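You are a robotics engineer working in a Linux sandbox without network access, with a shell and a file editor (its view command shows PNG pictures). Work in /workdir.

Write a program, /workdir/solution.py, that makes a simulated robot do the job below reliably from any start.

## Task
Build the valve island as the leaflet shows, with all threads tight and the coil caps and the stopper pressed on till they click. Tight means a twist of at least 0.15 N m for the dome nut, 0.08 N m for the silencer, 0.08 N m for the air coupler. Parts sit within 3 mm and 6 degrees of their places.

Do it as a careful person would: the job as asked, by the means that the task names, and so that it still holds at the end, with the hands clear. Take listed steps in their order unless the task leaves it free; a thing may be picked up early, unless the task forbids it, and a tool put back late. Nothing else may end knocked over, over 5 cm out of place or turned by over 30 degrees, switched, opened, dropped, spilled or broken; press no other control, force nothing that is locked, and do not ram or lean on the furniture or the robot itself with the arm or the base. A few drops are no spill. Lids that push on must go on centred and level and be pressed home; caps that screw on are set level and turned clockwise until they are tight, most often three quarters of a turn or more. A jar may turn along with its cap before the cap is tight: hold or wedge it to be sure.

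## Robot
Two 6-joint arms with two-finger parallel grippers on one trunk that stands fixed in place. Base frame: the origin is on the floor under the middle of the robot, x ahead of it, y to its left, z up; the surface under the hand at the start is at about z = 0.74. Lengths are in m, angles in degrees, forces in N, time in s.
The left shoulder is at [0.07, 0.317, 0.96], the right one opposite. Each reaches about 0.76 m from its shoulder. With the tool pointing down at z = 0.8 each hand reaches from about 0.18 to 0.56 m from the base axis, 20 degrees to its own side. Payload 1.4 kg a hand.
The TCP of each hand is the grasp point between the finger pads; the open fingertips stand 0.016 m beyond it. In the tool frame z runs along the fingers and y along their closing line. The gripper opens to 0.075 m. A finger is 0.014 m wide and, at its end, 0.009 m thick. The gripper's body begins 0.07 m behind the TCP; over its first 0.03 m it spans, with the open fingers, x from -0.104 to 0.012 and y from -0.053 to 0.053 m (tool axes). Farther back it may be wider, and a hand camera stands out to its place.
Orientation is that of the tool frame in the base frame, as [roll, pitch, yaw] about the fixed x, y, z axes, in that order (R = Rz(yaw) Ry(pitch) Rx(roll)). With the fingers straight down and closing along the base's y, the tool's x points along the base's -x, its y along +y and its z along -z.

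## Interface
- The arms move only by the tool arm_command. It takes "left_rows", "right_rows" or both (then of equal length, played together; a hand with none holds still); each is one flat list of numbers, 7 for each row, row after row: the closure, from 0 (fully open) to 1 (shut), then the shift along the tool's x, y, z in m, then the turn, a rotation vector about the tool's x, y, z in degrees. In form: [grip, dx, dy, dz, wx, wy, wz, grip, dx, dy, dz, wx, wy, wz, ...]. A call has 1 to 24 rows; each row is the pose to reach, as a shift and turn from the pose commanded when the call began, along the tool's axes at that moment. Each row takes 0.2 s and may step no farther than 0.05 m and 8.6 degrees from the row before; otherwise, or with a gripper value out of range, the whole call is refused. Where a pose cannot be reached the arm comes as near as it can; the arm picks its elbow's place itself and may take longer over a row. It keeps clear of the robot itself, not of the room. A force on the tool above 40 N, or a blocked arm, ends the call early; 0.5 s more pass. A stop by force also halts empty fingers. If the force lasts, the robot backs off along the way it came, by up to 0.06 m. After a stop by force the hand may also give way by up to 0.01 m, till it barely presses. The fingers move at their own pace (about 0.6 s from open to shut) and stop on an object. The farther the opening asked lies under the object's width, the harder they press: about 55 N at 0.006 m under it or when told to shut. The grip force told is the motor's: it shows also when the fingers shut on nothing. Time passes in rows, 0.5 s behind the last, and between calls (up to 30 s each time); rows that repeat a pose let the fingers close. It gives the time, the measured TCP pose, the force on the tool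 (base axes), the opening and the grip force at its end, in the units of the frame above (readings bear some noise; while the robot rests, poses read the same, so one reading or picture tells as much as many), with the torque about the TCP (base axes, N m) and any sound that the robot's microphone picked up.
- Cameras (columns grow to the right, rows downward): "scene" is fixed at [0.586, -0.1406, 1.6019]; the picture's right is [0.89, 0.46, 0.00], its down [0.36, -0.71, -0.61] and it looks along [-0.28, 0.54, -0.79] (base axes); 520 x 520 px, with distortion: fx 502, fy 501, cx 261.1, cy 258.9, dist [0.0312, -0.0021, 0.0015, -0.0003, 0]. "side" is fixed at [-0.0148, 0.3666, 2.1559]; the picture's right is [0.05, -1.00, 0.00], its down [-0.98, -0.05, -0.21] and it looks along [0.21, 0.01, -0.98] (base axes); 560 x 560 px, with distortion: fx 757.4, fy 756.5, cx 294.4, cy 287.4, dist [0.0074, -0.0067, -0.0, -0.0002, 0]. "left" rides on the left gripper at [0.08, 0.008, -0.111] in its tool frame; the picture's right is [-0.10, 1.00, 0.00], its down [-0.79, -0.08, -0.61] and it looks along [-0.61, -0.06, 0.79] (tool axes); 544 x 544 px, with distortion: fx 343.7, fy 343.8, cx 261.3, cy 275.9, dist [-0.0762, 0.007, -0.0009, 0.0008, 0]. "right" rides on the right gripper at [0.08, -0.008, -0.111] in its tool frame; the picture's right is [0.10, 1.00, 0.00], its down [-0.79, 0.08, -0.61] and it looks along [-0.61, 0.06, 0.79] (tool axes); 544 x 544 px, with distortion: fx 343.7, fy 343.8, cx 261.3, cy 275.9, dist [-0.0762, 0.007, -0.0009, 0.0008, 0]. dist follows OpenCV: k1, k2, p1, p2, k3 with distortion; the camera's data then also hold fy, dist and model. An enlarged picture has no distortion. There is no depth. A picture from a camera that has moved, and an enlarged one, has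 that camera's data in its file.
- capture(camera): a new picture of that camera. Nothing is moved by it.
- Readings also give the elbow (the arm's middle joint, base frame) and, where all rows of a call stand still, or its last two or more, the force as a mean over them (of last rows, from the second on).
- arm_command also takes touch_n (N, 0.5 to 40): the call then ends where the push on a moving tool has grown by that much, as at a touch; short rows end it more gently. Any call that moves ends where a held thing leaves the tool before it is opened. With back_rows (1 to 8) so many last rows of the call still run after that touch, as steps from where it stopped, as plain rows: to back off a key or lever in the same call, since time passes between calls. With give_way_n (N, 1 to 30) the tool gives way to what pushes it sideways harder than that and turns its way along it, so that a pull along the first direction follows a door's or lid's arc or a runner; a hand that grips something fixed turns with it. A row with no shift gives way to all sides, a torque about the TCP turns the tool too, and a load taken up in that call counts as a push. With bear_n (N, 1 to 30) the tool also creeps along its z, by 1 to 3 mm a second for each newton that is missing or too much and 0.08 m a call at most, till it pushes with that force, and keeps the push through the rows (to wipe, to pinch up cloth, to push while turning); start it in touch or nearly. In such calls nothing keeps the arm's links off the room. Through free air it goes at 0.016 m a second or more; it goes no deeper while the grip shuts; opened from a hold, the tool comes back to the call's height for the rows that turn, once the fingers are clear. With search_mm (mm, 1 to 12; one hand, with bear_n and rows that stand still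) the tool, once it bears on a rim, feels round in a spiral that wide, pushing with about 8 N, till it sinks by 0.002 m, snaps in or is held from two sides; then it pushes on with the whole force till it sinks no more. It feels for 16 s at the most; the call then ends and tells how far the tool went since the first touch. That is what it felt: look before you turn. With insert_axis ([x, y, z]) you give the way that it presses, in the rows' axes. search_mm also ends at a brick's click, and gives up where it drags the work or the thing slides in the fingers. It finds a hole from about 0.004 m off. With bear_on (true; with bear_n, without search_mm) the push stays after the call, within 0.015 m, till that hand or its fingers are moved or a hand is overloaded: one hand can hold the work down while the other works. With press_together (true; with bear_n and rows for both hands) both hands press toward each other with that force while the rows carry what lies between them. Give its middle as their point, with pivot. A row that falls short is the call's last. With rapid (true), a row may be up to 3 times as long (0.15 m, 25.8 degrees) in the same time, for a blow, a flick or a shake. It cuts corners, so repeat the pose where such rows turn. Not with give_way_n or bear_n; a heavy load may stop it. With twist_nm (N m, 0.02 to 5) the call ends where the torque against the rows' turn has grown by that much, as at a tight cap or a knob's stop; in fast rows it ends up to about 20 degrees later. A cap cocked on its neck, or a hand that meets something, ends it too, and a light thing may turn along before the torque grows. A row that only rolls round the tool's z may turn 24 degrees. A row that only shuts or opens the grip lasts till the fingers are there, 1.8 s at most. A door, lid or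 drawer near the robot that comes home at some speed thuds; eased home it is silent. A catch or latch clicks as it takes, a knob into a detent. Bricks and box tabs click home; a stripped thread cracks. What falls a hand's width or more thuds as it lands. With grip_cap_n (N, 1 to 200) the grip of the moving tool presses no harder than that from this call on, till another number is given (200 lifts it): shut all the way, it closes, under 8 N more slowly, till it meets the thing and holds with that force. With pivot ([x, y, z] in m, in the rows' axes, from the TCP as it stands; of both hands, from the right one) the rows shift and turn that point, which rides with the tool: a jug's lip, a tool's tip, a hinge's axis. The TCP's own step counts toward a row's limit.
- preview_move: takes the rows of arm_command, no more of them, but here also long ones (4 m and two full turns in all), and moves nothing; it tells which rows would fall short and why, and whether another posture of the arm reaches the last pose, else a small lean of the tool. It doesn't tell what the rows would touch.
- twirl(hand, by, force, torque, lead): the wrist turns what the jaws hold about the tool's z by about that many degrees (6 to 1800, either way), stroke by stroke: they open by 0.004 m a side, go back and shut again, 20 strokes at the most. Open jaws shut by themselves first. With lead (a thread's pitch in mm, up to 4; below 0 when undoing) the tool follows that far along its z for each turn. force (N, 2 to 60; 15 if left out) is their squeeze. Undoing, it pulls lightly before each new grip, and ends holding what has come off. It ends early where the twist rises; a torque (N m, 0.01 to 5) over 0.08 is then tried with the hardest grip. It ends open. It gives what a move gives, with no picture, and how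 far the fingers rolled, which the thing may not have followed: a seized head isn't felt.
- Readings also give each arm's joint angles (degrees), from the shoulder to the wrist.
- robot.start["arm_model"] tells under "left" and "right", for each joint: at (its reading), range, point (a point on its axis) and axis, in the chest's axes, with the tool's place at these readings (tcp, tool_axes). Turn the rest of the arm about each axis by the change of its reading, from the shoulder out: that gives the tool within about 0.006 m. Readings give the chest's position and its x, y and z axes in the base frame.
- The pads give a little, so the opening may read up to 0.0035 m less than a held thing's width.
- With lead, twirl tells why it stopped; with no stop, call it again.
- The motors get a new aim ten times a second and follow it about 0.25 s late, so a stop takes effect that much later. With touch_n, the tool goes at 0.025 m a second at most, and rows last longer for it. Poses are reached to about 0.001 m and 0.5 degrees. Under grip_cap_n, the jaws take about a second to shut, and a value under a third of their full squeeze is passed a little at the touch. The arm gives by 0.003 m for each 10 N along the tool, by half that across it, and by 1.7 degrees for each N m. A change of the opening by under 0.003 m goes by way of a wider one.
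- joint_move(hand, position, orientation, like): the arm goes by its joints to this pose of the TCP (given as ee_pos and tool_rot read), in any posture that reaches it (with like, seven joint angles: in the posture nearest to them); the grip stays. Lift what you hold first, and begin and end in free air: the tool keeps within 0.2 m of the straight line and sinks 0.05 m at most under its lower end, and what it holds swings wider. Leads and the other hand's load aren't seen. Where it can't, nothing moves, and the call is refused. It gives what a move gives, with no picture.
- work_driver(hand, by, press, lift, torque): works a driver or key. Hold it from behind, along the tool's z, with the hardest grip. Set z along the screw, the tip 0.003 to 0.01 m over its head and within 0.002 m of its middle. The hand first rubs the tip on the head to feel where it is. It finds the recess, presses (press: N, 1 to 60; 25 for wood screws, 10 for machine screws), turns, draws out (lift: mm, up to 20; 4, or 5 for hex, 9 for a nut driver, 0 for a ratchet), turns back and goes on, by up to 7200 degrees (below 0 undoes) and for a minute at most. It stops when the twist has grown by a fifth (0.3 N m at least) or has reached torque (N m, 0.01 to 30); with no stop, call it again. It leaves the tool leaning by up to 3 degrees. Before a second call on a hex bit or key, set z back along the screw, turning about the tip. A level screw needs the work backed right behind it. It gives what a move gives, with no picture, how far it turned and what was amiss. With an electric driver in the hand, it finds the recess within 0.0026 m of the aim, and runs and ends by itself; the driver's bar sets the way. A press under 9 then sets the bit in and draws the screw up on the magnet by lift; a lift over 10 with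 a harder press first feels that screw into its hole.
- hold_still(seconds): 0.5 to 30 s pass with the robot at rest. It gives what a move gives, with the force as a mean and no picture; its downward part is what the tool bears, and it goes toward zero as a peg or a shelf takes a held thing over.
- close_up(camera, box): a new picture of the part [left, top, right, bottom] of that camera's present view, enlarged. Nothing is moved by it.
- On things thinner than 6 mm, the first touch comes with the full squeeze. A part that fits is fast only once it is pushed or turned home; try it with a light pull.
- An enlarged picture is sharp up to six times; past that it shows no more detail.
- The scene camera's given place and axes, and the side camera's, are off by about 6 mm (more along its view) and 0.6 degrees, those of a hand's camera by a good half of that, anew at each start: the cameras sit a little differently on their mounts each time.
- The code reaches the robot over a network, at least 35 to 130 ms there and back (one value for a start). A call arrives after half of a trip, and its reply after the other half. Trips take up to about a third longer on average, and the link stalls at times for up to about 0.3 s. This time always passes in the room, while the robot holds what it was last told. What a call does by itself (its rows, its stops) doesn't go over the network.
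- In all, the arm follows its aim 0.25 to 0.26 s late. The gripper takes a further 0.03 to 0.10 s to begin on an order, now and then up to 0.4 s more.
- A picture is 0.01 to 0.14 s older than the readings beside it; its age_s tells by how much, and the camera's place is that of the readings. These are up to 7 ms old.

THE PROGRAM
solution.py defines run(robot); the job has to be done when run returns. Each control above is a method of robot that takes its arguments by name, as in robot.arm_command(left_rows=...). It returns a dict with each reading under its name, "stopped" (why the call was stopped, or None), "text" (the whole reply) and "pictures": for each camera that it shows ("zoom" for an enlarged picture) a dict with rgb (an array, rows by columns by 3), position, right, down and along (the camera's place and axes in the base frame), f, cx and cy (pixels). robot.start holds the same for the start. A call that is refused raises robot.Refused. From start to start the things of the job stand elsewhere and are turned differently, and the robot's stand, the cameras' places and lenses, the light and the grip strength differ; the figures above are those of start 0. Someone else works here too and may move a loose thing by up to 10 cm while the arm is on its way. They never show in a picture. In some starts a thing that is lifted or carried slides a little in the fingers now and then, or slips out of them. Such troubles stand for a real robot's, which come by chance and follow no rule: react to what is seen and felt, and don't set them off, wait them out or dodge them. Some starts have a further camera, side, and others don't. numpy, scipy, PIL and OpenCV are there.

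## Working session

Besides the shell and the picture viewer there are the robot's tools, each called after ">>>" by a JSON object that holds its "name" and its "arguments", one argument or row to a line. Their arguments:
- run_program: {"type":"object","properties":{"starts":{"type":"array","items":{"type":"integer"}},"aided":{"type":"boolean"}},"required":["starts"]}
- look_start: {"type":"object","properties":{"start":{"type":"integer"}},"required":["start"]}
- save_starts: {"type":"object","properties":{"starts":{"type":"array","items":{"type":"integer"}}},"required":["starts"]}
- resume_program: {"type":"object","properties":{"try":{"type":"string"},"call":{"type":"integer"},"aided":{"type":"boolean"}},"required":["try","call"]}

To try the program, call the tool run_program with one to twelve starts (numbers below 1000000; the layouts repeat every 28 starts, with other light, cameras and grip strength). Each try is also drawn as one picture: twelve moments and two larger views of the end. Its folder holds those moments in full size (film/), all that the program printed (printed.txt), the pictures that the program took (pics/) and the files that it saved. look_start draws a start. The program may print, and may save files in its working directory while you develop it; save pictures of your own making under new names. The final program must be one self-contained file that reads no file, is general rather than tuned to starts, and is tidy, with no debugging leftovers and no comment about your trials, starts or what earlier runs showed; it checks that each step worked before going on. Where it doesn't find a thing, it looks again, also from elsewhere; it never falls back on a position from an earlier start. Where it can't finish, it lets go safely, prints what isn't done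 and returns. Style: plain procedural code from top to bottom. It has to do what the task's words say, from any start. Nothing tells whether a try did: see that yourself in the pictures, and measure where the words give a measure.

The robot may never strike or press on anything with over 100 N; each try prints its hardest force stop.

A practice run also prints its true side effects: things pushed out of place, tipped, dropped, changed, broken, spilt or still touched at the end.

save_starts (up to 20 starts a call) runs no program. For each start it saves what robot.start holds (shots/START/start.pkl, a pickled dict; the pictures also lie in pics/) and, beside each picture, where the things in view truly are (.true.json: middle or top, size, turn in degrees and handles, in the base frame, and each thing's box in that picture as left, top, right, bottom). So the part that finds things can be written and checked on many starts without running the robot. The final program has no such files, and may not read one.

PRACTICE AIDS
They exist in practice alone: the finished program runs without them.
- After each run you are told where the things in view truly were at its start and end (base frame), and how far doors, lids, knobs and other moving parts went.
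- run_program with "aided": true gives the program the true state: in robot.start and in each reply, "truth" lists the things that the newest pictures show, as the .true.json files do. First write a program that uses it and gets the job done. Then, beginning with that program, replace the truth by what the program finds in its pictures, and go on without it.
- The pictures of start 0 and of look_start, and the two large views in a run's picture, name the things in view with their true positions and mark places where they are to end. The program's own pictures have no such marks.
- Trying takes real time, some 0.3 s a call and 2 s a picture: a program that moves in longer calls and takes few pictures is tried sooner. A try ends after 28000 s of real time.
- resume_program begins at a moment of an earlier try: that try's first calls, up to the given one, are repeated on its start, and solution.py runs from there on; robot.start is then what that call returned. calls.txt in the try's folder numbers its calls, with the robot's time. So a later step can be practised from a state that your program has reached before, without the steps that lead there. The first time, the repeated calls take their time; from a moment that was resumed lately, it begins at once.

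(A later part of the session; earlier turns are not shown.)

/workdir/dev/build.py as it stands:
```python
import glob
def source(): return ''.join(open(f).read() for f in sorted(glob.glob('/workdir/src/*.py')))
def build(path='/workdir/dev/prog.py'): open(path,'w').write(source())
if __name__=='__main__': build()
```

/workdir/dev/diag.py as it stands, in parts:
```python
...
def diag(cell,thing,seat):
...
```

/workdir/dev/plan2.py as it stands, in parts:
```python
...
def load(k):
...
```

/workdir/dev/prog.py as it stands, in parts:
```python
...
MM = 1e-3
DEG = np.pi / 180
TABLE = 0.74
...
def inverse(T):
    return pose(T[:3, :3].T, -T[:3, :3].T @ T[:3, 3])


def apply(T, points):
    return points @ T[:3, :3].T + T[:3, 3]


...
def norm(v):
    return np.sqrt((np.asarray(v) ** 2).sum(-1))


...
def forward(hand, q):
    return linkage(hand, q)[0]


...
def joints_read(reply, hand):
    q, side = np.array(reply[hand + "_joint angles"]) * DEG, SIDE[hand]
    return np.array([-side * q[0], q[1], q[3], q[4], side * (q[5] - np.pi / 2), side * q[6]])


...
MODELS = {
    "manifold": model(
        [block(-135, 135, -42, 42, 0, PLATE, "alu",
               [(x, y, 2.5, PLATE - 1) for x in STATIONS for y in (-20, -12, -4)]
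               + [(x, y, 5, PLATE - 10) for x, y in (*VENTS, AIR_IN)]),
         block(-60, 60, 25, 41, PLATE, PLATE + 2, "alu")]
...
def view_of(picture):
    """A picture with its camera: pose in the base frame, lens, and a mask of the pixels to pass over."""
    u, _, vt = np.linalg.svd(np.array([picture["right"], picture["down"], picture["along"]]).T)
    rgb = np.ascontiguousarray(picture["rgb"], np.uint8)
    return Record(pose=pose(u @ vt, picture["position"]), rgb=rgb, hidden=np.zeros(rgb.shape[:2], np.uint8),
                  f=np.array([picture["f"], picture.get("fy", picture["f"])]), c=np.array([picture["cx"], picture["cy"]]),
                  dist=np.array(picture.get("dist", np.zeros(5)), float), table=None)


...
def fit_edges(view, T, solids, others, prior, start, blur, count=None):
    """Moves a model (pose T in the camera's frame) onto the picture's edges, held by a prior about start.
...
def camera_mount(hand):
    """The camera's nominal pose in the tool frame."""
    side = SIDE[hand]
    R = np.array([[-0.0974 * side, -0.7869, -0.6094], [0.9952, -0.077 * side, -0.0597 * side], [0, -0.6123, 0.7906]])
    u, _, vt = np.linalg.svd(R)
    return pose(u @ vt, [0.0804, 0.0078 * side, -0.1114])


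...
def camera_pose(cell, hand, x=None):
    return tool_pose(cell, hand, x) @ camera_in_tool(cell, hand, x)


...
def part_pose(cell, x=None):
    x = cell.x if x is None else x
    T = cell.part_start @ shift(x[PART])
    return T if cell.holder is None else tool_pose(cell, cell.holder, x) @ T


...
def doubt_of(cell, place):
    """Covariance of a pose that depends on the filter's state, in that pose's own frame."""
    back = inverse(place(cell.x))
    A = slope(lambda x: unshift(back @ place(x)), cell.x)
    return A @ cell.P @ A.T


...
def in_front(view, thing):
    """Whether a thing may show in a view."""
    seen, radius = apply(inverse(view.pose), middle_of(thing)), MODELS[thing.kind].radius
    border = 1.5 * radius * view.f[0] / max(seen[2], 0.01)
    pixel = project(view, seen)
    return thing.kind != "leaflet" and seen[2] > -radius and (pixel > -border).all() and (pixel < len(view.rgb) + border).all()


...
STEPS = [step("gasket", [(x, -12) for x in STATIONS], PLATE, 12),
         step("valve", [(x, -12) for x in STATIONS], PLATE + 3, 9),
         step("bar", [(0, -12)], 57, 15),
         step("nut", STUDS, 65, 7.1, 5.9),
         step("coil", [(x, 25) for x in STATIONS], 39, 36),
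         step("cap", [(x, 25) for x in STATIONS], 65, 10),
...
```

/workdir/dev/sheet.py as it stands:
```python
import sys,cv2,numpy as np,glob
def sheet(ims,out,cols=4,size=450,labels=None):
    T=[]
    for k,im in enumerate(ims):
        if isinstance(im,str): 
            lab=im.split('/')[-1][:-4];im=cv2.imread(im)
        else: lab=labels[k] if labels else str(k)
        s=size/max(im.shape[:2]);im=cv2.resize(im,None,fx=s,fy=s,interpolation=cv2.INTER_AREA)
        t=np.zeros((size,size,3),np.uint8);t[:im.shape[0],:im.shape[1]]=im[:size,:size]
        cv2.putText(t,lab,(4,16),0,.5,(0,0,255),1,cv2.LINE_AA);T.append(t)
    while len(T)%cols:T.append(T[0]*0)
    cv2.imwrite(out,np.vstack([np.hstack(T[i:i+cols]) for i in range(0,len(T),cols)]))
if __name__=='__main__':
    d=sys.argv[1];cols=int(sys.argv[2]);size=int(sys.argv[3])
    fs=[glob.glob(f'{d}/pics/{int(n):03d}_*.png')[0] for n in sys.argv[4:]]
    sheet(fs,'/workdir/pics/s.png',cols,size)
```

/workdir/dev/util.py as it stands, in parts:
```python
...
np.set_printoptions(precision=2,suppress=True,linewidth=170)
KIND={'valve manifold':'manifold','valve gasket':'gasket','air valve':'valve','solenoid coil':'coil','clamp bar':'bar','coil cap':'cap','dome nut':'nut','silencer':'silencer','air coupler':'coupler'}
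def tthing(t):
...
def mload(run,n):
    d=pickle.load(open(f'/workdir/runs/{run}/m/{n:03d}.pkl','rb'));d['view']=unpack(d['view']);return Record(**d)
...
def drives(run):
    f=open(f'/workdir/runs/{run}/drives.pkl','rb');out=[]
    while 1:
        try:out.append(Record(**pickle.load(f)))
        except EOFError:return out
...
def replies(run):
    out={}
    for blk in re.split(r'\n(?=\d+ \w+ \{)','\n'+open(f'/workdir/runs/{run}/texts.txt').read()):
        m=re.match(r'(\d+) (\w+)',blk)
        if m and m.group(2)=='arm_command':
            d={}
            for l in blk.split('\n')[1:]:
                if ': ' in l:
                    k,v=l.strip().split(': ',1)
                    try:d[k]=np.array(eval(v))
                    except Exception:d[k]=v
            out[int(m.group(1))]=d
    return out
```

```bash
cd /workdir; cat > dev/t.py <<'E'
from util import *
np.set_printoptions(precision=1)
for run in ('029_start39','030_start67'):
    D=drives(run);print(run)
    for i,d in enumerate(D):
        if d.hand=='right' and d.q1[2]<44*DEG:
            e=(forward(d.hand,d.q1)-forward(d.hand,d.rows[-1][0]))[:3,3]/MM
            print(i,'t%d'%d.t1,len(d.rows),'q',np.round(d.q1/DEG).astype(int),'dq',(d.q1-d.rows[-1][0])/DEG,'x%.1f'%d.extra,'F',d.F,'p',np.round(forward(d.hand,d.q1)[:3,3]/MM),d.load)
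E
OMP_NUM_THREADS=1 python dev/t.py | cut -c1-170 | head -70
```

```text
029_start39
42 t156 47 q [70 72 40 29  6 -3] dq [ 0.7  1.   0.3  0.1 -0.5  0.1] x1.5 F [0.8 1.  0.3] p [261. 307. 797.] 0
43 t158 4 q [71 74 40 25  1 -5] dq [ 0.   1.4 -0.8  0.6 -0.2  0.2] x0.7 F [-1.  -2.8  2.2] p [266. 314. 782.] 0
44 t159 4 q [71 73 42 23 -1 -6] dq [-0.1 -0.1 -1.   1.6  0.1  0.2] x0.6 F [-0.4 -5.5  7.1] p [267. 315. 782.] 0
45 t163 4 q [71 70 38 28 -1 -6] dq [-0.1 -0.2 -1.4  0.8 -0.1  0.1] x0.6 F [2.5 2.9 0. ] p [267. 322. 830.] 0
173 t660 31 q [  1  74  37  24  -7 -19] dq [ 1.   0.7  0.5 -0.7 -0.7 -1.2] x0.6 F [ 2.5  0.7 -1. ] p [ 728. -291.  808.] 0
174 t664 4 q [-4 69 36 37 12 -2] dq [ 0.8 -2.6  4.3 -2.6 -1.5 -1. ] x0.6 F [-9.2  0.1 -1.1] p [ 691. -304.  835.] 0
177 t692 30 q [-8 74 40 16 37 25] dq [ 0.5  0.8 -0.6 -0.6  0.1 -1.6] x0.6 F [ 2.3 -0.5 -1.7] p [ 727. -308.  816.] 0
178 t694 7 q [-9 76 36 18 40 27] dq [-0.3 -3.1  7.1 -3.6  3.8 -0.1] x0.7 F [-20.5   2.5   7. ] p [ 728. -313.  815.] 0
187 t744 7 q [  -6   73   44   29    6 -100] dq [-0.1 -0.5  1.6  0.8  1.5  0.1] x0.9 F [-5.1  0.1  0.3] p [ 719. -312.  790.] 0
188 t746 6 q [  -5   76   35   29    2 -102] dq [ 0.3 -2.1 -1.4 -0.9  0.9 -0.9] x0.6 F [-16.   -0.5   9.3] p [ 749. -313.  821.] 0
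189 t748 4 q [  -4   67   44   28    2 -103] dq [ 0.5  1.9 -4.8  2.9 -0.  -0.6] x0.8 F [ 4.7 -1.  -0.5] p [ 738. -301.  859.] 0
191 t763 29 q [ -10   77   37   35   25 -114] dq [ 0.2  0.2  2.6 -1.1  1.4 -0.8] x0.8 F [-5.1  0.9 -0.2] p [ 715. -301.  803.] 0
194 t779 7 q [-11  77  38  26  55  74] dq [-0.1  0.6 -0.1  0.7  0.7 -0.4] x0.6 F [-3.5  0.2  0.3] p [ 714. -314.  804.] 0
195 t785 4 q [  1  69  38  30 -23 -28] dq [-2.3 -4.3  7.4 -0.6  0.4  0.8] x0.6 F [-22.9  -1.3  -2.2] p [ 710. -334.  841.] 0
196 t787 4 q [ -1  65  36  37 -23 -27] dq [-1.9 -5.5  1.4 -2.  -0.1  0.5] x0.6 F [2.1 0.  1.1] p [ 699. -357.  882.] 0
198 t804 33 q [ -3  74  33  40   7 114] dq [-2.9  4.8 -9.6  4.3  0.2  2.4] x0.6 F [-4.9 -0.7  3.8] p [ 729. -351.  817.] 0
030_start67
65 t196 15 q [70 71 40 28  6 -3] dq [ 0.   0.8 -0.4  0.5 -0.3  0.2] x0.8 F [-0.6 -0.3 -0.2] p [268. 308. 803.] 0
66 t198 4 q [71 72 41 24  1 -5] dq [ 0.  -0.2 -0.5  0.3 -0.2  0. ] x1.0 F [ 0.2 -2.4  1.2] p [269. 318. 799.] 0
67 t200 6 q [71 73 42 22 -1 -6] dq [-0.1  0.1 -0.6  0.2  0.2  0.2] x0.8 F [ 0.5 -2.5  3.9] p [268. 319. 783.] 0
68 t204 4 q [71 70 40 26 -1 -6] dq [-0.2 -0.6  0.6 -0.3  0.   0.1] x0.6 F [-1.1 -1.1 -0.4] p [268. 319. 823.] 0
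105 t323 12 q [52 65 44 40 12  7] dq [-0.6  0.7 -0.6  0.5 -0.   0.2] x0.7 F [ 3.7  2.7 -0.5] p [407. 185. 827.] 0
108 t331 4 q [54 65 44 38  4  3] dq [-0.   0.2 -0.4  0.3 -0.1  0. ] x0.8 F [ 0.8  0.5 -1.1] p [406. 195. 823.] 0
194 t691 9 q [-2 71 42 17  6 -2] dq [ 0.2  0.8 -1.4  1.  -0.   0.6] x0.7 F [2.6 0.2 0.8] p [ 733. -304.  818.] 0
195 t694 10 q [-3 72 38 22  8 -1] dq [ 0.2 -4.1  7.6 -0.3  0.7  0. ] x0.8 F [-27.    1.9   3. ] p [ 729. -305.  818.] 0
199 t717 14 q [-4 71 42 21 15  5] dq [-0.4 -2.2  4.9 -1.9  1.7 -0.3] x0.6 F [ 1.3 -0.3 -0.6] p [ 719. -307.  813.] 0
200 t720 8 q [-5 76 41 13 17  6] dq [-0.3  2.8  0.2 -0.   0.7 -0.2] x0.8 F [ 3.1 -0.7  1.6] p [ 736. -312.  785.] 0
201 t723 9 q [-7 76 37 18 30 21] dq [ 0.1  0.1  1.6 -0.3  0.3  0. ] x1.0 F [-1.1  0.6 -1.6] p [ 734. -315.  807.] 0
202 t725 5 q [-6 77 39 13 24 17] dq [-0.  -0.   1.7 -0.8  0.2  0.1] x0.8 F [-2.8  1.   1. ] p [ 739. -315.  785.] 0
203 t726 3 q [-5 78 39 12 21 16] dq [ 0.  -0.4  1.5 -0.9  0.1 -0.1] x0.7 F [-4.2 -0.3  1. ] p [ 743. -314.  780.] 0
204 t728 4 q [-6 79 37 12 21 16] dq [-0.1  0.3 -0.1 -0.3  0.1 -0.1] x0.6 F [-3.   0.   0.5] p [ 744. -319.  781.] 0
205 t731 4 q [-5 75 39 20 21 16] dq [ 0.1 -0.8  3.9  2.4 -0.  -0. ] x0.8 F [-19.5   2.5  -0.2] p [ 725. -314.  793.] 0
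365 t1301 13 q [27 64 32 68  3 13] dq [ -0.1  -1.8   3.7 -11.   -0.1   0.2] x0.6 F [-1.1 -0.7 -1.3] p [530. -58. 862.] 48
376 t1342 12 q [28 65 32 68  4 12] dq [ 1.   1.3 -2.4 -8.1  1.  -0.3] x0.7 F [-0.9  0.  -2.3] p [526. -46. 860.] 48
387 t1384 11 q [28 64 36 71  4 12] dq [ 0.4  1.   0.  -4.3  0.8 -0.2] x0.7 F [ 2.3  1.4 -1.4] p [505. -65. 852.] 48
388 t1387 10 q [28 66 37 65  2 12] dq [ -0.   -8.2  21.5 -19.2   1.4   0.7] x0.8 F [-17.   -8.2  -5.4] p [521. -59. 829.] 48
389 t1391 4 q [28 67 36 64  0 10] dq [ -0.6  -2.   13.2 -12.   -0.1  -0.3] x0.8 F [-31.7 -14.8   3.6] p [532. -60. 827.] 48
418 t1561 4 q [38 64 43 69  0  1] dq [-0.1  0.  -0.1 -0.2 -0.2 -0. ] x0.7 F [1.8 0.1 0.3] p [438.  -1. 814.] 0
419 t1564 4 q [39 64 38 72  0  1] dq [ 0.1  0.   2.9 -4.4  0.2  0. ] x0.7 F [-12.9  -9.8  -0.3] p [442.   5. 837.] 0
```

```bash
cd /workdir; cat > dev/t.py <<'E'
from util import *
import collections
np.set_printoptions(precision=1)
big=[]
for s in sorted(glob.glob('/workdir/runs/029_*')+glob.glob('/workdir/runs/030_*')):
    for i,d in enumerate(drives(s.split('/')[-1])):
        if d.opt.get('free',True) and not d.opt.get('twist_nm') and not any(p.any() for _,p in d.rows) and norm(d.F)>11 and len(d.rows)>7:
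            big.append('%s:%d n%d F%s e%.0f q2=%.0f z%.0f'%(s[-2:],i,len(d.rows),np.round(d.F).astype(int),norm((forward(d.hand,d.q1)-forward(d.hand,d.rows[-1][0]))[:3,3])/MM,d.q1[2]/DEG,(forward(d.hand,d.q1)[2,3]-TABLE)/MM))
print(len(big),big)
ok=collections.defaultdict(list);no=collections.defaultdict(list)
for s in sorted(glob.glob('/workdir/runs/029_*')+glob.glob('/workdir/runs/030_*')):
    L=[l.split('] ',1)[-1].strip() for l in open(s+'/log.txt')];kind=None;low=False;pend=None
    for l in L:
        if l.startswith('WORK'):kind=l.split()[1];pend=None;n=0
        if l.startswith('seat off'):
            n+=1;v=[float(x) for x in re.findall(r'-?\d+\.\d*',l)]
            if pend is not None:no[kind].append(pend);pend=None
            if n>1 and n%2==1:pend=(v[2],norm(v[:2]),v[8])
        if l.startswith('ENTERED'):ok[kind].append(pend);pend=None
for st in STEPS:
    k=st[0].kind;print(k,'entry',st[0].entry/MM,'rest',st[0].rest/MM)
    for name,a in(('ok',ok[k]),('no',no[k])):
        a=np.array(sorted(a));print('  ',name,' '.join('%.1f/%.1f/%.0f'%tuple(x) for x in (a if len(a)<22 else a[-20:] if name=='ok' else a[:22])),'n',len(a))
E
OMP_NUM_THREADS=1 python dev/t.py
```

```text
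7 ['39:183 n9 F[-13   0  16] e40 q2=50 z37', '29:536 n8 F[-7  5 10] e33 q2=33 z74', '67:195 n10 F[-27   2   3] e19 q2=38 z78', '67:388 n10 F[-17  -8  -5] e31 q2=37 z89', '67:390 n22 F[-1  4 15] e49 q2=97 z29', '67:391 n9 F[-4  1 24] e49 q2=98 z27', '67:399 n33 F[ 1  2 17] e35 q2=77 z81']
gasket entry 12.0 rest 0.0
   ok 6.3/0.1/1 6.4/0.4/1 6.4/0.3/1 6.4/0.3/1 6.5/0.7/1 6.7/0.5/1 6.9/0.5/1 6.9/0.2/2 6.9/0.1/1 7.0/0.7/1 7.1/0.5/0 7.2/0.6/0 7.4/0.0/1 7.6/0.8/1 7.7/0.6/1 7.8/0.6/1 7.8/0.6/0 8.3/0.3/0 8.7/0.4/1 9.0/0.5/0 n 45
   no 10.2/1.1/5 10.6/1.3/3 10.6/0.8/2 10.7/1.6/2 10.8/1.4/5 11.0/0.7/3 11.0/0.7/5 11.1/0.7/2 11.1/1.1/2 11.2/0.6/2 11.2/1.1/6 11.2/1.0/4 11.3/1.3/2 11.4/5.6/3 11.6/1.2/2 11.6/2.2/7 11.7/3.0/5 11.8/4.0/6 11.9/1.8/4 12.0/3.9/3 12.2/2.6/2 12.2/3.4/4 n 27
valve entry 9.0 rest 0.0
   ok 3.5/0.2/-0 3.5/0.6/2 3.6/0.9/-1 3.6/1.1/0 3.6/0.5/0 3.6/0.7/0 3.7/0.9/0 3.7/0.5/1 3.7/0.6/0 3.8/0.8/1 3.8/1.0/0 3.9/0.7/4 4.0/0.7/1 4.0/0.2/1 4.2/0.2/-0 4.5/0.1/-0 4.7/0.3/-1 4.8/0.3/0 5.8/1.3/3 5.9/0.2/0 n 46
   no 6.2/1.1/0 8.7/5.3/3 9.0/3.4/8 n 3
bar entry 15.0 rest 0.0
   ok 2.4/1.0/-1 5.0/0.4/-1 6.2/0.6/-1 7.0/0.5/-1 8.3/0.3/-1 8.4/0.6/-0 8.6/0.8/-1 8.9/0.6/-0 9.7/0.7/-2 10.8/1.0/0 11.0/0.5/-1 n 11
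   no 14.6/1.9/1 14.9/2.2/4 15.1/2.3/3 15.1/2.4/4 n 4
nut entry 7.1 rest 5.9
   ok 3.5/1.3/6 4.0/1.4/6 4.0/1.3/4 4.1/2.1/9 4.4/0.8/6 4.5/1.1/6 4.5/1.5/4 4.6/1.4/5 4.8/0.4/6 4.8/0.6/7 4.9/1.0/6 5.1/0.9/6 5.4/1.3/8 5.4/0.4/7 5.6/0.5/7 5.8/0.2/9 5.8/0.3/6 6.1/0.1/5 6.1/0.3/4 8.0/1.9/5 n 20
   no 4.8/4.7/5 5.9/2.1/4 8.2/5.2/6 n 3
coil entry 36.0 rest 0.0
   ok 29.5/0.8/-0 29.7/0.9/0 29.7/2.4/-0 29.8/1.2/0 29.9/2.3/-1 30.0/1.6/-0 30.1/1.8/2 30.1/1.9/0 30.2/1.7/1 30.3/2.0/0 30.4/1.4/1 30.7/1.9/1 30.9/2.0/-0 31.3/1.5/2 31.3/2.1/0 31.5/1.6/1 32.4/2.4/1 32.4/1.8/1 32.5/2.3/1 32.8/1.3/5 n 26
   no 24.8/3.2/-0 25.5/2.7/-0 29.1/2.8/1 29.7/2.5/0 30.5/2.6/1 31.1/2.5/0 31.3/3.0/0 31.4/2.8/1 31.4/3.1/1 31.8/2.7/1 31.8/2.8/-0 32.0/3.0/0 32.1/2.9/2 32.6/3.1/-0 32.9/3.1/1 32.9/2.9/1 33.0/2.9/0 33.0/0.8/4 33.1/2.4/6 33.2/2.7/1 33.4/2.7/1 33.4/2.4/4 n 35
cap entry 10.0 rest 0.0
   ok 3.4/0.8/0 3.4/1.7/1 3.6/2.1/1 3.7/1.0/1 3.8/0.9/0 3.9/1.1/1 4.3/1.1/1 4.4/1.1/1 4.5/1.3/0 4.7/2.1/1 5.0/0.6/0 5.0/1.1/0 5.3/1.5/1 5.3/2.3/0 5.7/1.6/1 6.1/1.5/2 6.2/0.7/3 6.3/2.1/0 6.6/0.9/4 6.6/1.4/1 6.9/1.1/2 n 21
   no 6.4/2.6/0 7.3/0.5/5 7.4/1.2/3 7.5/1.5/4 n 4
silencer entry 6.0 rest 3.0
   ok 2.4/1.4/6 2.7/2.0/5 3.0/1.5/5 3.1/1.0/5 3.2/0.9/6 3.4/1.3/6 3.5/2.3/7 3.8/1.6/9 3.9/1.1/8 3.9/0.9/7 4.0/0.6/7 4.1/0.8/7 4.4/0.5/6 n 13
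   no 4.8/1.4/8 5.7/4.2/6 5.8/4.5/5 n 3
coupler entry 6.2 rest 3.0
   ok 3.7/0.7/4 3.9/0.7/4 4.1/0.6/3 4.2/0.6/8 4.2/0.4/5 4.4/0.3/4 n 6
   no 4.6/0.2/4 4.7/0.2/4 4.8/0.2/5 4.8/0.2/4 4.9/0.2/7 5.0/0.2/5 n 6
stopper entry 11.0 rest 0.0
   ok 5.3/1.5/1 5.7/1.6/-0 6.0/1.3/1 6.6/1.0/0 6.8/1.9/1 7.1/1.0/1 n 6
   no 8.1/0.8/4 8.2/0.7/1 8.3/0.9/1 8.4/0.6/1 8.5/0.3/2 8.6/0.8/2 8.7/2.2/4 12.6/0.5/4 13.6/3.0/4 13.7/2.6/4 13.8/2.6/5 13.9/6.3/6 13.9/2.8/4 14.0/2.4/5 14.1/5.4/2 n 15
```

```bash
cd /workdir; cat > dev/t.py <<'E'
from util import *
import collections
np.set_printoptions(precision=1)
for s in sorted(glob.glob('/workdir/runs/029_*')+glob.glob('/workdir/runs/030_*')):
    L=[l.split('] ',1)[-1].strip() for l in open(s+'/log.txt')];kind=None;out=''
    for l in L:
        if l.startswith('WORK'):kind=l.split()[1];n=0
        if l.startswith('plan') and kind=='coil' and 'relay' not in l:out+='\n   '+l.split()[2][0]+' t'+l.split()[8]
        if l.startswith('seat off') and kind=='coil':
            n+=1;v=[float(x) for x in re.findall(r'-?\d+\.\d*',l)]
            if 1<n<8:out+=(' (%.1f %.1f %.0f)'%tuple(v[:3])) if n%2==0 else '>(%.1f %.1f %.0f|%.0f %.0f)'%tuple(v[:5])
        if l.startswith('CHECK coil'):out+=' C'+re.sub(r'\s+',' ',l[11:].split('manifold')[0])
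    if out:print(s[-11:],out)
E
OMP_NUM_THREADS=1 python dev/t.py
```

```text
029_start35 
   l t0 (1.1 -0.8 43)>(0.2 1.4 30|1 0) C[ 0.25 0.31 -1.17] [-0.39 -0.46 0.57] 
   l t12 (-1.3 0.7 44)>(-0.1 1.9 29|0 0) C[ 0.08 0.38 -0.42] [ 0.03 -0.22 -0.56] 
   l t0 (-1.3 1.2 45)>(0.1 1.8 30|0 -0) C[-0.36 0.6 -0.44] [-0.29 -0.26 -2.63] 
029_start43 
   l t12 (-0.5 -2.6 41)>(0.1 2.8 29|1 -0) (-1.1 -0.5 43)>(0.0 2.5 31|0 -0) (0.1 1.5 46)>(-0.1 2.6 31|1 -0) C[ 0.19 -0.03 -1.18] [-0.04 -0.3 1.08] 
   l t0 (0.6 0.1 45)>(0.2 1.6 30|0 -0) C[-0. 0.44 -0.48] [-0.4 -0.58 0.37] 
   l t0 (-2.9 -1.7 40)>(-0.6 -0.8 34|-0 -0) (-1.9 -1.1 43)>(0.4 1.8 30|0 0) C[ 0.17 0.23 -0.63] [-0.48 -0.48 0.44] 
029_start44 
   l t0 (-1.4 -4.6 39)>(0.7 -5.5 34|-0 -0) (-1.3 -0.0 44)>(-0.3 0.9 30|0 -0) C[ 0.03 0.55 -0.66] [-0.33 -0.07 -0.68] 
   l t0 (-0.3 0.3 45)>(-0.2 1.5 31|1 -0) C[-0.36 0.44 -0.7 ] [-1.32 -0.54 0.93] 
   l t0 (-0.9 3.4 46)>(0.1 0.9 26|1 -0) C[-0.09 -0.02 -1.66] [ 0.13 -0.69 0.7 ] 
029_start52 
   l t0 (0.1 -3.3 43)>(0.3 0.9 29|0 0) C[ 0.26 -0.01 -1.26] [-0.36 0.24 0.69] 
   l t0 (-0.8 -0.2 44)>(-1.2 -0.8 34|0 0) (-1.8 0.8 43)>(-0.1 1.2 30|0 0) C[-0.08 0.32 -0.62] [-0.41 -0.63 -0.03] 
   l t12 (-1.8 -5.5 36)>(-0.0 1.1 29|0 0) C[-0.41 0.59 -0.88] [-0.92 0.29 0.31] 
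030_start29 
   r t25 (1.2 -0.2 44)>(-0.2 1.7 30|0 0) C[-0.29 0.42 -0.1 ] [ 0.13 -0.47 -0.81] 
   r t12 (1.5 -1.0 42)>(0.8 -0.6 35|0 -0) (-1.1 -1.4 42)>(1.1 -0.8 35|-0 0) (-1.6 1.4 43)>(-0.1 2.1 31|0 -0) C[-0.21 0.58 0.06] [-0.21 -0.15 0.51] 
   r t12 (0.8 -1.2 43)>(-0.1 2.0 31|0 -0) C[-0.54 0.42 -0.01] [-0.15 0.07 0.94] 
030_start34 
   l t12 (-0.9 -2.5 42)>(-0.8 2.1 34|1 0) (-0.1 0.1 43)>(0.3 1.9 31|0 -0) C[0.05 0.54 0.07] [-0.23 -0.17 0.56] 
   r t12 (0.2 -0.9 44)>(-0.3 0.8 29|0 -0) C[-0.07 0.37 -1.27] [-1.75 -0.51 0.19] 
   l t12 (-0.5 -2.4 44)>(0.0 2.5 30|1 -0) (-1.1 1.1 46)>(0.1 2.4 30|0 -0) C[-0.2 0.56 0.23] [-0.3 -0.47 0.83] 
030_start47 
   r t25 (-2.4 -1.1 43)>(-0.2 1.6 31|-1 0) C[ 0.11 0.32 -0.54] [-0.05 -0.11 -0.53] 
   r t12 (1.2 -3.2 41)>(-0.6 -2.3 35|-0 0) (-2.3 -1.2 45)>(-0.8 1.6 32|0 -0) C[-0.33 0.15 -0.36] [-0.12 -0.33 -0.46] 
   r t12 (0.4 -0.7 42)>(-1.0 2.8 32|0 -0) (-0.8 -1.5 45)>(-0.2 -0.2 34|-0 -0) (0.0 -1.2 43)>(-1.5 0.6 34|-0 0) C[-0.41 0.34 -0.27] [-0.29 -0.19 -0.97] 
030_start50 
   r t25 (0.2 -1.3 42)>(-0.2 2.0 30|0 0) C[ 0.1 0.32 -0.39] [ 0.01 -0.27 -0.75] 
   r t12 (1.3 -1.2 38)>(-0.3 2.7 25|1 -0) (0.9 -2.4 39)>(1.6 0.7 34|0 -0) (-0.5 -2.1 40)>(-2.5 3.1 35|1 -0) C[-0.2 0.75 0.16] [-0.23 -0.24 5.59] 
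   r t12 (0.7 -2.8 37)>(-0.2 3.2 25|0 -0) (-1.6 -1.7 38)>(0.0 -0.8 33|-0 0) (-0.0 -1.6 42)>(1.4 -2.0 33|-1 -0) C[0. 0. 0.] [0. 0. 0.] 
030_start67 
   r t35 (-0.7 -1.8 44)>(-0.1 2.8 31|1 0) (-1.1 0.4 45)>(-0.3 2.7 32|1 0) (-0.9 1.4 45)>(0.1 3.1 33|0 0)
   r t12 (-0.6 0.1 44)>(-0.2 2.5 28|0 0) C[-0.03 0.15 -0.75] [-0.2 -0.19 -0.64] 
   r t12 (0.1 -0.1 43)>(-0.5 2.1 29|0 -0) C[-0.07 0.16 -0.67] [-0.24 -0.17 0.49] 
   r t0
   r t0
   r t0 (-0.6 19.7 16)
```

```bash
cd /workdir; cat > dev/t.py <<'E'
from util import *
import collections
np.set_printoptions(precision=2)
ok=collections.defaultdict(list);ck=collections.defaultdict(list);top=collections.defaultdict(list)
E={st[0].kind:st[0] for st in STEPS}
for s in sorted(glob.glob('/workdir/runs/029_*')+glob.glob('/workdir/runs/030_*')):
    L=[l.split('] ',1)[-1].strip() for l in open(s+'/log.txt')];kind=None;pend=None
    for l in L:
        if l.startswith('WORK'):kind=l.split()[1];pend=None;n=0
        if l.startswith('seat off'):
            n+=1;v=[float(x) for x in re.findall(r'-?\d+\.\d*',l)]
            if n>1 and n%2==1:
                pend=v[:6]
                if v[8]>2.5 and norm(v[:2])>2.5:top[kind].append(v[2])
        if l.startswith('ENTERED'):ok[kind].append(pend)
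        if l.startswith('CHECK'):ck[kind].append([float(x) for x in re.findall(r'-?\d+\.\d*',l)][:6])
for k in E:
    a,c=np.array(ok[k]),np.array(ck[k]);print(k,'entered',np.median(a,0),'sd',a.std(0)[:3],'| check',np.median(c,0),'sd',c.std(0)[:3],'top',np.round(top[k],1))
E
OMP_NUM_THREADS=1 python dev/t.py; grep -n "seat off" -B3 runs/029_start35/log.txt | grep -A2 "coil OK" | head -12 | cut -c1-150
```

```text
gasket entered [-0.07 -0.02  6.24  0.02 -0.04 -0.07] sd [0.38 0.35 1.56] | check [-0.03 -0.05  0.15  0.06  0.    0.11] sd [0.26 0.34 0.35] top [12.  12.2 11.4 17.2 11.7 11.8 12.2 12.2]
valve entered [-0.11  0.44  3.38  0.08 -0.03 -0.03] sd [0.27 0.41 0.91] | check [-0.32  0.27  0.11  0.16 -0.04 -0.02] sd [0.33 0.22 1.08] top [8.6 9. ]
bar entered [ 0.33 -0.28  8.37  0.01 -0.05 -0.06] sd [0.48 0.36 2.43] | check [ 0.12 -0.33 -1.72  0.49  0.16  0.01] sd [0.27 0.32 0.56] top []
nut entered [-0.27  0.35  4.89  0.62  0.32 -0.1 ] sd [0.57 0.77 0.99] | check [-0.2   0.15  0.39  1.15 -0.01  1.84] sd [0.15 0.16 0.49] top [8.2 4.8]
coil entered [-0.13  1.73 30.12  0.36 -0.06 -0.04] sd [0.34 0.73 1.42] | check [-0.07  0.35 -0.51 -0.23 -0.25  0.34] sd [0.22 0.21 0.48] top [34.]
cap entered [-0.28  1.12  4.95  0.29  0.06 -0.01] sd [0.39 0.52 1.12] | check [-0.13  0.44  1.05  0.65 -0.18 -0.01] sd [0.18 0.15 0.46] top []
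silencer entered [ 0.4   0.89  3.52  0.09 -0.11 -0.13] sd [0.53 0.81 0.56] | check [ 0.14  0.18  0.26 -0.12 -0.03  0.3 ] sd [0.21 0.07 0.29] top [5.8 5.7]
coupler entered [-0.58  0.06  4.12 -0.39  0.68  0.06] sd [0.17 0.07 0.24] | check [-0.53 -0.14  0.88 -0.38  1.08 -1.42] sd [0.25 0.13 0.33] top []
stopper entered [-0.55  1.23  6.27 -0.06 -0.1   0.08] sd [0.19 0.34 0.62] | check [-0.23  0.14  0.36 -0.42 -0.12  0.01] sd [0.11 0.17 0.22] top [13.9 14.  13.8 13.7 13.6 13.5]
786-[659 1334/2566/113]   measure 224 coil OK q 0.67 sup 145 strain 0.6 moved [ 0.04  0.16 -0.18] [ 0.28 -0.1  -0.18]
787:[659 1334/2566/113]   seat off [ 5.88  2.84 52.51] [-0.44  1.78 -0.22] F [-0.9 -0.6  0.5] M [0.   0.03 0.  ] w 20.7
788-[660 1337/2568/113]   drive left 7  err [-0.43 -1.08 -0.94] dq [-0.18 -0.25  0.62 -0.53  0.13  0.13] F [-0.2 -0.3  0.3] Mz 0.02 w 20.7 z 107.0 
--
790-[661 1337/2569/113]   measure 226 coil OK q 0.67 sup 148 strain 0.2 moved [ 0.02  0.07 -0.07] [ 0.07 -0.06 -0.08]
791:[661 1337/2569/113]   seat off [ 1.06 -0.8  42.99] [-0.22  1.02 -0.22] F [-0.2 -0.3  0.3] M [0.02 0.02 0.02] w 20.7
792-[662 1339/2571/113]   drive left 5  err [1.52 0.36 0.84] dq [-0.09 -0.33  0.23 -0.52  0.13  0.13] F [0.3 0.  0.9] Mz 0.06 w 20.7 z 94.8 
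--
794-[663 1339/2572/113]   measure 228 coil OK q 0.68 sup 148 strain 0.1 moved [ 0.01  0.04 -0.07] [ 0.04 -0.04 -0.06]
795:[663 1339/2572/113]   seat off [ 0.18  1.42 30.44] [ 0.56  0.33 -0.2 ] F [0.3 0.  0.9] M [0.02 0.04 0.06] w 20.7
--
--
```

```bash
cd /workdir; grep -n "def fit_edges" -A62 src/d_vision.py | cut -c1-190
```

```text
331:def fit_edges(view, T, solids, others, prior, start, blur, count=None):
332-    """Moves a model (pose T in the camera's frame) onto the picture's edges, held by a prior about start.
333-
334-    Gives the pose, the information and pull of the edges there, and the share of edges that were found.
335-    """
336-    for blurs in ([blur] * 3 + [blur * 0.7] * 3, np.geomspace(max(blur * 0.6, 1), 1, 6), [1, 0.8, 0.8, 0.8]):
337-        edges = visible_edges(view, T, solids, others, count)
338-        if edges is None:
339-            return None
340-        find_steps(view, edges, int(2.5 * blurs[0]) + 1)
341-        misfit = lambda x: ((project(view, apply(T @ shift(x), edges.points)) - edges.pixels) * edges.across).sum(1)
342-        x, home = np.zeros(6), unshift(inverse(T) @ start)
343-        J = slope(misfit, x)
344-        for sigma in blurs:
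345-            gaps = edges.at - misfit(x)[:, None]
346-            votes = edges.score * np.exp(-0.5 * (gaps / sigma) ** 2)
347-            total = votes.sum(1)
348-            gap, found = (votes * gaps).sum(1) / (total + 1e-9), total / (total + 0.1)
349-            weight = found * np.where(edges.hole, 2, 1) / sigma ** 2 / 4
350-            H, pull = J.T @ (J * weight[:, None]), J.T @ (weight * gap)
351-            step = np.linalg.solve(H + prior, pull + prior @ (home - x))
352-            x += step
353-        T = T @ shift(x)
354-    return Record(pose=T, H=H, pull=pull - H @ step, quality=np.average(found, weights=0.05 + (edges.hole | ~edges.same)), support=found.sum(), edges=edges)
```

```bash
cd /workdir; cat > dev/t.py <<'E'
from util import *
import collections
res=collections.defaultdict(list)
for run in ('029_start35','029_start43','029_start44','029_start52','030_start29','030_start34','030_start47'):
    for f in sorted(glob.glob(f'/workdir/runs/{run}/m/*.jpg')):
        n,name=os.path.basename(f)[:-4].split('_')
        if name in('work','fingers'):continue
        m=mload(run,int(n));cell=m.cell;v=m.view
        T=part_pose(cell);shape=MODELS[name]
        if cell.holder or abs(T[2,3]-TABLE)>1.5*MM or T[2,2]<.99:continue
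        seen=lambda x:inverse(camera_pose(cell,v.hand,x))@part_pose(cell,x)
        doubt=doubt_of(cell,seen)
        if np.sqrt(np.diag(doubt)[:3].max())>1.2*MM:continue
        e=seen(cell.x);to=inverse(camera_pose(cell,v.hand));bodies=[(to@t.pose,MODELS[t.kind].solids) for t in m.others if in_front(v,t)]
        d=doubt.copy();ray=shape.middle-inverse(e)[:3,3];d[:3,:3]+=np.outer(ray,ray)*.05**2
        fit=fit_edges(v,e,shape.solids,bodies,np.linalg.inv(d),e,3)
        if fit and fit.quality>.45:res[name].append((norm(apply(fit.pose,shape.middle))/norm(apply(e,shape.middle))-1)*100)
for k,a in res.items():print(k,len(a),'median %.2f%% sd %.2f'%(np.median(a),np.std(a)))
E
OMP_NUM_THREADS=1 python dev/t.py
```

```text
gasket 24 median -0.11% sd 0.33
valve 35 median 0.23% sd 0.48
nut 10 median 0.44% sd 0.68
coil 27 median 0.32% sd 0.58
cap 16 median 0.13% sd 1.10
silencer 15 median -0.13% sd 0.42
coupler 6 median 0.21% sd 0.36
stopper 6 median 0.18% sd 1.00
bar 7 median 0.50% sd 0.36
```

```bash
cd /workdir; cp -r src src_bak5; grep -n "room_in_joints\|LOWEST\|STRETCHED" src/*.py | cut -c1-170; cat src/g_finding.py | sed -n 95,264p
```

```text
src/a_geometry.py:94:LOWEST = np.array([-125, -80, 21, -88, -88, -118]) * DEG
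src/a_geometry.py:103:STRETCHED = 45 * DEG
src/e_calibration.py:67:    return np.where(true[..., 2:3] > 14 * DEG, q, bent(q, LOWEST[2] - DEG))
src/f_motion.py:95:        goal = forward(hand, np.clip(bent(command, max(command[2], LOWEST[2])), LOWEST, HIGHEST))
src/f_motion.py:151:    if min(start[2], end[2]) < STRETCHED:
src/i_routes.py:56:def room_in_joints(q):
src/i_routes.py:58:    return np.minimum(q - LOWEST, HIGHEST - q).min(-1)
src/i_routes.py:91:    good = np.flatnonzero((room_in_joints(trials) > 0) & (trials[:, 2] > STRETCHED + 5 * DEG))
src/i_routes.py:133:    stop = max((k for k, q in enumerate(postures) if q[2] > STRETCHED + 5 * DEG), default=0)
src/i_routes.py:134:    if stop and goal[2] < STRETCHED - 5 * DEG:
src/i_routes.py:158:    good = (room_in_joints(q) > 8 * DEG) & (rays[:, 2] < -0.62) & (above_table(poses, balls) > 0.04)
src/i_routes.py:160:    good &= (q[:, 1] > -15 * DEG) & (q[:, 0] * SIDE[hand] > -70 * DEG) & (q[:, 2] > STRETCHED - 5 * DEG)
src/j_grasps.py:68:    room = np.minimum(room_in_joints(q), room_in_joints(above))
src/j_grasps.py:79:                   + 1.5 * np.exp((LOWEST[2] - q[good, 2]) / (14 * DEG)))
            continue
        trials = [(T, [2 * MM, 2 * MM, 0.3 * MM, 0.005, 0.005, 3 * MM / shape.radius], guess.odds)]
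        if kind in WANTED and crowded(Record(kind=kind, pose=T), things):
            leaning = match(patch, shape, [T], 2 * MM, [6 * MM, *[min(8 * MM / shape.radius, 0.2)] * 3], 60)[1]
            trials.append((leaning, np.r_[2 * MM, 2 * MM, 3 * MM, [min(5 * MM / shape.radius, 0.15)] * 3], 0.85 * guess.odds))
        for T, doubt, odds in trials:
            thing = Record(kind=kind, pose=T, seat=None, fast=False, presses=0)
            thing.edges = snap_to_edges(view, thing, things, doubt)
            thing.rating = judge(patch, shape, thing.pose)
            results += [] if mere_shade(thing, things) else [(merit(thing) * odds, thing)]
    return max(results, key=lambda result: result[0])[1] if results else None


def convincing(rating, edges=0.5):
    """Whether the colours and the edges together bear a thing out."""
    return rating.seen > 0.3 and rating.spill < 0.3 and edges > 0.28 and rating.fit + 0.7 * (edges - 0.5) > 0.62 + 0.15 * (1 - rating.seen)


def merit(thing):
    return np.sqrt(max(thing.rating.worth, 400)) * thing.rating.fit * thing.edges ** 3


def mere_shade(thing, things):
    """Whether what was taken for the bar is the shaded side of the holder or the manifold."""
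    sides = [columns_of(t) for t in things if t.kind in ("holder", "manifold")]
    line = apply(thing.pose, np.linspace([-70, 0, 4], [70, 0, 4], 9) * MM) + 4 * MM * UP
    return thing.kind == "bar" and bool(sides) and (gap_to(np.vstack(sides), line) < 6 * MM).mean() > 0.7


def rate(view, thing, others, reach=0.0):
    """Judges a thing in a view, after sliding it by up to reach onto its colours."""
    shape = MODELS[thing.kind]
    patch = evidence_near(view, shape, middle_of(thing), reach + 2 * MM, others)
    T = match(patch, shape, [thing.pose], reach, [0, 0, 0, 0], 0)[1] if reach else thing.pose
    return judge(patch, shape, T), T


def blobs(view, codes, stuff, things, bench):
    """Middles of the blobs of one stuff that lie on the table and that no known thing explains."""
    least = 400 if stuff in ("wood", "slate", "rubber") else 150 if stuff == "black" else 14
    known = paint_things(view, things)
    fits = FITS[STUFFS[stuff], codes]
    kernel = np.ones((3, 3), np.uint8)
    explained = cv2.dilate(((known > 0) & (FITS[known, codes] > 0.2 * fits)).astype(np.uint8), kernel)
    explained |= cv2.dilate((known == STUFFS[stuff]).astype(np.uint8), kernel, iterations=2)
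    explained |= paint_things(view, [t for t in things if t.kind == "leaflet"])
    mask = cv2.morphologyEx(((fits > 0.45) & (explained == 0) & (view.hidden == 0)).astype(np.uint8), cv2.MORPH_OPEN, kernel)
    _, _, boxes, middles = cv2.connectedComponentsWithStats(mask)
    for area, pixel in zip(boxes[1:, 4], middles[1:]):
        place = on_level(view, pixel, TABLE + 0.01)[0]
        per_metre = view.f[0] / norm(place - view.pose[:3, 3])
        x, y, _ = apply(inverse(bench), place)
        if least < area / (per_metre * MM) ** 2 < 16000 and abs(x) < 0.62 and -0.2 < y < 0.42:
            yield pixel


def discover(view, things, bench):
    """New things that a view shows, besides the known ones; a blob that two like parts share takes two rounds."""
    codes = colour_codes(cv2.blur(view.rgb, (3, 3)), view.table)
    new = []
    for kinds in SEARCH_ORDER:
        guesses = []
        for stuff in sorted({MODELS[kind].sign[0] for kind in kinds}):
            for pixel in blobs(view, codes, stuff, things + new, bench):
                guesses += [explain_blob(view, kind, stuff, pixel, things + new) for kind in kinds if stuff in MODELS[kind].sign]
        for guess in sorted((g for g in guesses if g and convincing(g.rating, g.edges)), key=lambda g: -merit(g)):
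            guess.rating = rate(view, guess, things + new)[0]
            if convincing(guess.rating, guess.edges) and guess.rating.seen > (0.55 if view.hand else 0.3):
                new.append(guess)
    return new


def plate_places(view, middle, reach):
    """Poses, best first, at which a plate of the manifold's size stands out from the table within reach of a place."""
    cell_size = 5 * MM
    marks = np.arange(-reach - 0.16, reach + 0.16, cell_size)
    places = np.stack(np.meshgrid(middle[0] + marks, middle[1] + marks, [TABLE + PLATE * MM]), -1)[:, :, 0]
    pixels = pixels_of(view, places)
    codes = colour_codes(sample(cv2.blur(view.rgb, (5, 5)), pixels), view.table)
    votes = np.tanh(LOG_FITS[STUFFS["alu"], codes] - LOG_FITS[STUFFS["table"], codes] + 0.5) * (FITS[STUFFS["alu"], codes] > 0.05)
    votes = (np.maximum(votes, -0.3) * in_sight(view, pixels)).astype(np.float32)
    near = (norm((places - middle)[..., :2]) < reach).astype(np.uint8)
    x, y = np.meshgrid(*[np.arange(-34, 35) * cell_size] * 2)
    peaks = []
    for yaw in np.arange(0, 180, 3) * DEG:
        outside = np.maximum(abs(x * np.cos(yaw) + y * np.sin(yaw)) - 0.135, abs(y * np.cos(yaw) - x * np.sin(yaw)) - 0.042)
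        kernel = np.where(outside < 0, 1, -1.0 * ((outside > 0.008) & (outside < 0.035))).astype(np.float32)
        _, height, _, (i, j) = cv2.minMaxLoc(cv2.filter2D(votes, -1, kernel, borderType=cv2.BORDER_CONSTANT), near)
        peaks.append((height, pose(turn(2, yaw), [*places[j, i, :2], TABLE])))
    poses = [T for _, T in sorted(peaks, key=lambda peak: -peak[0])]
    return [T for k, T in enumerate(poses) if all(norm((T - other)[:3, 3]) > 0.03 for other in poses[:k])]


def find_manifold(view, shape, middle, reach, error):
    """The manifold within reach of a place, or None; the camera may be off by the angle error."""
    to_camera = inverse(view.pose)
    prior = np.diag(np.array([0.02, 0.02, 0.3 * error, error, error, 0.1]) ** -2.0)
    best = Record(quality=0.0)
    for place in plate_places(view, middle, reach)[:4]:
        patch = evidence_near(view, shape, place[:3, 3], 0.025, ())
        for T in (place, spun(place, np.pi)):
            T = to_camera @ match(patch, shape, [T], 0.02, [0.2 * error, 0.7 * error, 0.7 * error, 2 * DEG], 30)[1]
            for blur in (7, 4):
                fit = fit_edges(view, T, shape.solids, [], prior, T, blur)
                if fit is not None and fit.support > 100:
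                    T, best = fit.pose, max(best, fit, key=lambda fit: fit.quality)
        if best.quality > 0.7:
            break
    return Record(kind="manifold", pose=view.pose @ best.pose, seat=np.eye(4)) if best.quality > 0.5 else None


def bench_of(work):
    """The manifold's frame, turned so that y points away from the robot."""
    return work if work[0, 1] > 0 else spun(work, np.pi)


def find_leaflet(view, things):
    """The leaflet stands beyond the work and faces it; it is told from the wall by the table before its foot."""
    work = things[0].pose
    away = work[:3, 1] * np.sign(work[0, 1])
    heading = np.arctan2(away[1], away[0]) - np.pi / 2
    along = np.linspace(-0.2, 0.2, 41)[:, None] * [1, 0, 0]
    paper = np.vstack([along + [0, 0.15 * k, 0.26 * k] for k in (0.02, 0.05, 0.3, 0.6, 0.95)])
    table = np.vstack([along + [0, y, 0] for y in (-0.008, -0.02)]
                      + [[[x, y, 0] for x in (-0.22, -0.24, 0.22, 0.24) for y in np.linspace(-0.01, 0.02, 6)]])
    poses = np.array([pose(turn(2, heading), work[:3, 3]) @ pose(turn(2, angle * DEG), [x, y, 0]) for angle in range(-24, 25, 3)
                      for x in np.arange(-0.16, 0.161, 0.01) for y in np.arange(0.24, 0.42, 0.008)])
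    codes = colour_codes(cv2.blur(view.rgb, (5, 5)), view.table)
    votes = np.tanh(LOG_FITS[STUFFS["white"], codes] - LOG_FITS[STUFFS["table"], codes]) * (view.hidden == 0)
    scores = 0
    for points, sign in ((paper, 1), (table, -2)):
        pixels = pixels_of(view, points @ poses[:, :3, :3].transpose(0, 2, 1) + poses[:, None, :3, 3])
        scores = scores + sign * (sample(votes.astype(np.float32), pixels) * in_sight(view, pixels)).sum(1)
    return Record(kind="leaflet", pose=poses[scores.argmax()], seat=None)


# ---------------------------------------------------------------- things as obstacles

def columns_of(thing):
    """Upright columns that hold a thing: x, y, cosine and sine of the turn, half sizes, rounding, top, bottom."""
    solids, T = MODELS[thing.kind].solids, thing.pose
    if thing.kind == "leaflet":
        solids = [block(-211, 211, 150 * k / 8, 220, 0, 260 * (k + 1) / 8, "white") for k in range(8)]
    columns = []
    for solid in solids:
        corners = apply(T, solid.corners)
        if solid.round is not None and abs(T[2, 2]) > 0.99:
            columns.append([*corners.mean(0)[:2], 1, 0, 0, 0, solid.round[2:].max(), corners[:, 2].max(), 0])
            continue
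        (x, y), (w, h), angle = cv2.minAreaRect((corners[:, :2] / MM).astype(np.float32))
        columns.append([x * MM, y * MM, np.cos(angle * DEG), np.sin(angle * DEG), w * MM / 2, h * MM / 2, 0, corners[:, 2].max(), 0])
    return np.array(columns)


def gap_to(columns, points):
    """How far each point is from the nearest column."""
    dx, dy = points[..., :1] - columns[:, 0], points[..., 1:2] - columns[:, 1]
    a = abs(dx * columns[:, 2] + dy * columns[:, 3]) - columns[:, 4]
    b = abs(dy * columns[:, 2] - dx * columns[:, 3]) - columns[:, 5]
    aside = np.hypot(np.maximum(a, 0), np.maximum(b, 0)) + np.minimum(np.maximum(a, b), 0) - columns[:, 6]
    beyond = np.maximum(points[..., 2:] - columns[:, 7], columns[:, 8] - points[..., 2:])
    return np.maximum(aside, beyond).min(-1, initial=1.0)


def crowded(thing, things):
    """Whether a thing lies so near another that it may rest on it."""
    others = [columns_of(t) for t in things if t is not thing and t.kind != "leaflet"]
    corners = apply(thing.pose, MODELS[thing.kind].corners)
    points = np.vstack([corners + (corners[::-1] - corners) * k for k in np.linspace(0, 0.5, 8)]) * [1, 1, 0]
    return bool(others) and gap_to(np.vstack(others), points).min() < 2 * MM
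```

```bash
cd /workdir; cat > dev/t.py <<'E'
from util import *
for run in ('029_start35','030_start67','030_start47'):
    R=replies(run);ks=sorted(R);calls={}
    names=[(int(m[1]),m[2],m[3]) for m in re.finditer(r"^(\d+) (capture|close_up) \{'camera': '(\w+)'",open(f'/workdir/runs/{run}/texts.txt').read(),re.M)]
    fs=sorted([f for f in glob.glob(f'/workdir/runs/{run}/pics/*.json') if '/000_' not in f and 'true' not in f],key=lambda f:int(os.path.basename(f).split('_')[0]))
    print(run,len(names),len(fs),fs[:2])
    E=[]
    for (n,_,cam),f in zip(names,fs):
        if cam=='scene':continue
        p=json.load(open(f));k=max(x for x in ks if x<n)
        if cam+'_joint angles' not in R[k]:continue
        E.append((norm((forward(cam,joints_read(R[k],cam))@camera_mount(cam))[:3,3]-p['position'])/MM,n))
    E=np.array(E);print(np.percentile(E[:,0],[10,50,90,99]),E[E[:,0]>4].tolist()[:30])
print(p.keys())
E
OMP_NUM_THREADS=1 python dev/t.py
```

```text
029_start35 318 318 ['/workdir/runs/029_start35/pics/004_zoom.json', '/workdir/runs/029_start35/pics/005_zoom.json']
[0.91 1.66 2.42 2.8 ] []
030_start67 371 371 ['/workdir/runs/030_start67/pics/004_zoom.json', '/workdir/runs/030_start67/pics/005_zoom.json']
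[0.7  1.34 2.17 4.27] [[4.888604165872259, 253.0], [5.212456433134526, 421.0], [27.756413626935323, 422.0]]
030_start47 871 871 ['/workdir/runs/030_start47/pics/004_zoom.json', '/workdir/runs/030_start47/pics/005_zoom.json']
[0.66 1.37 2.22 2.95] []
dict_keys(['position', 'right', 'down', 'along', 'f', 'cx', 'cy', 'fy', 'dist', 'model', 'age_s'])
```

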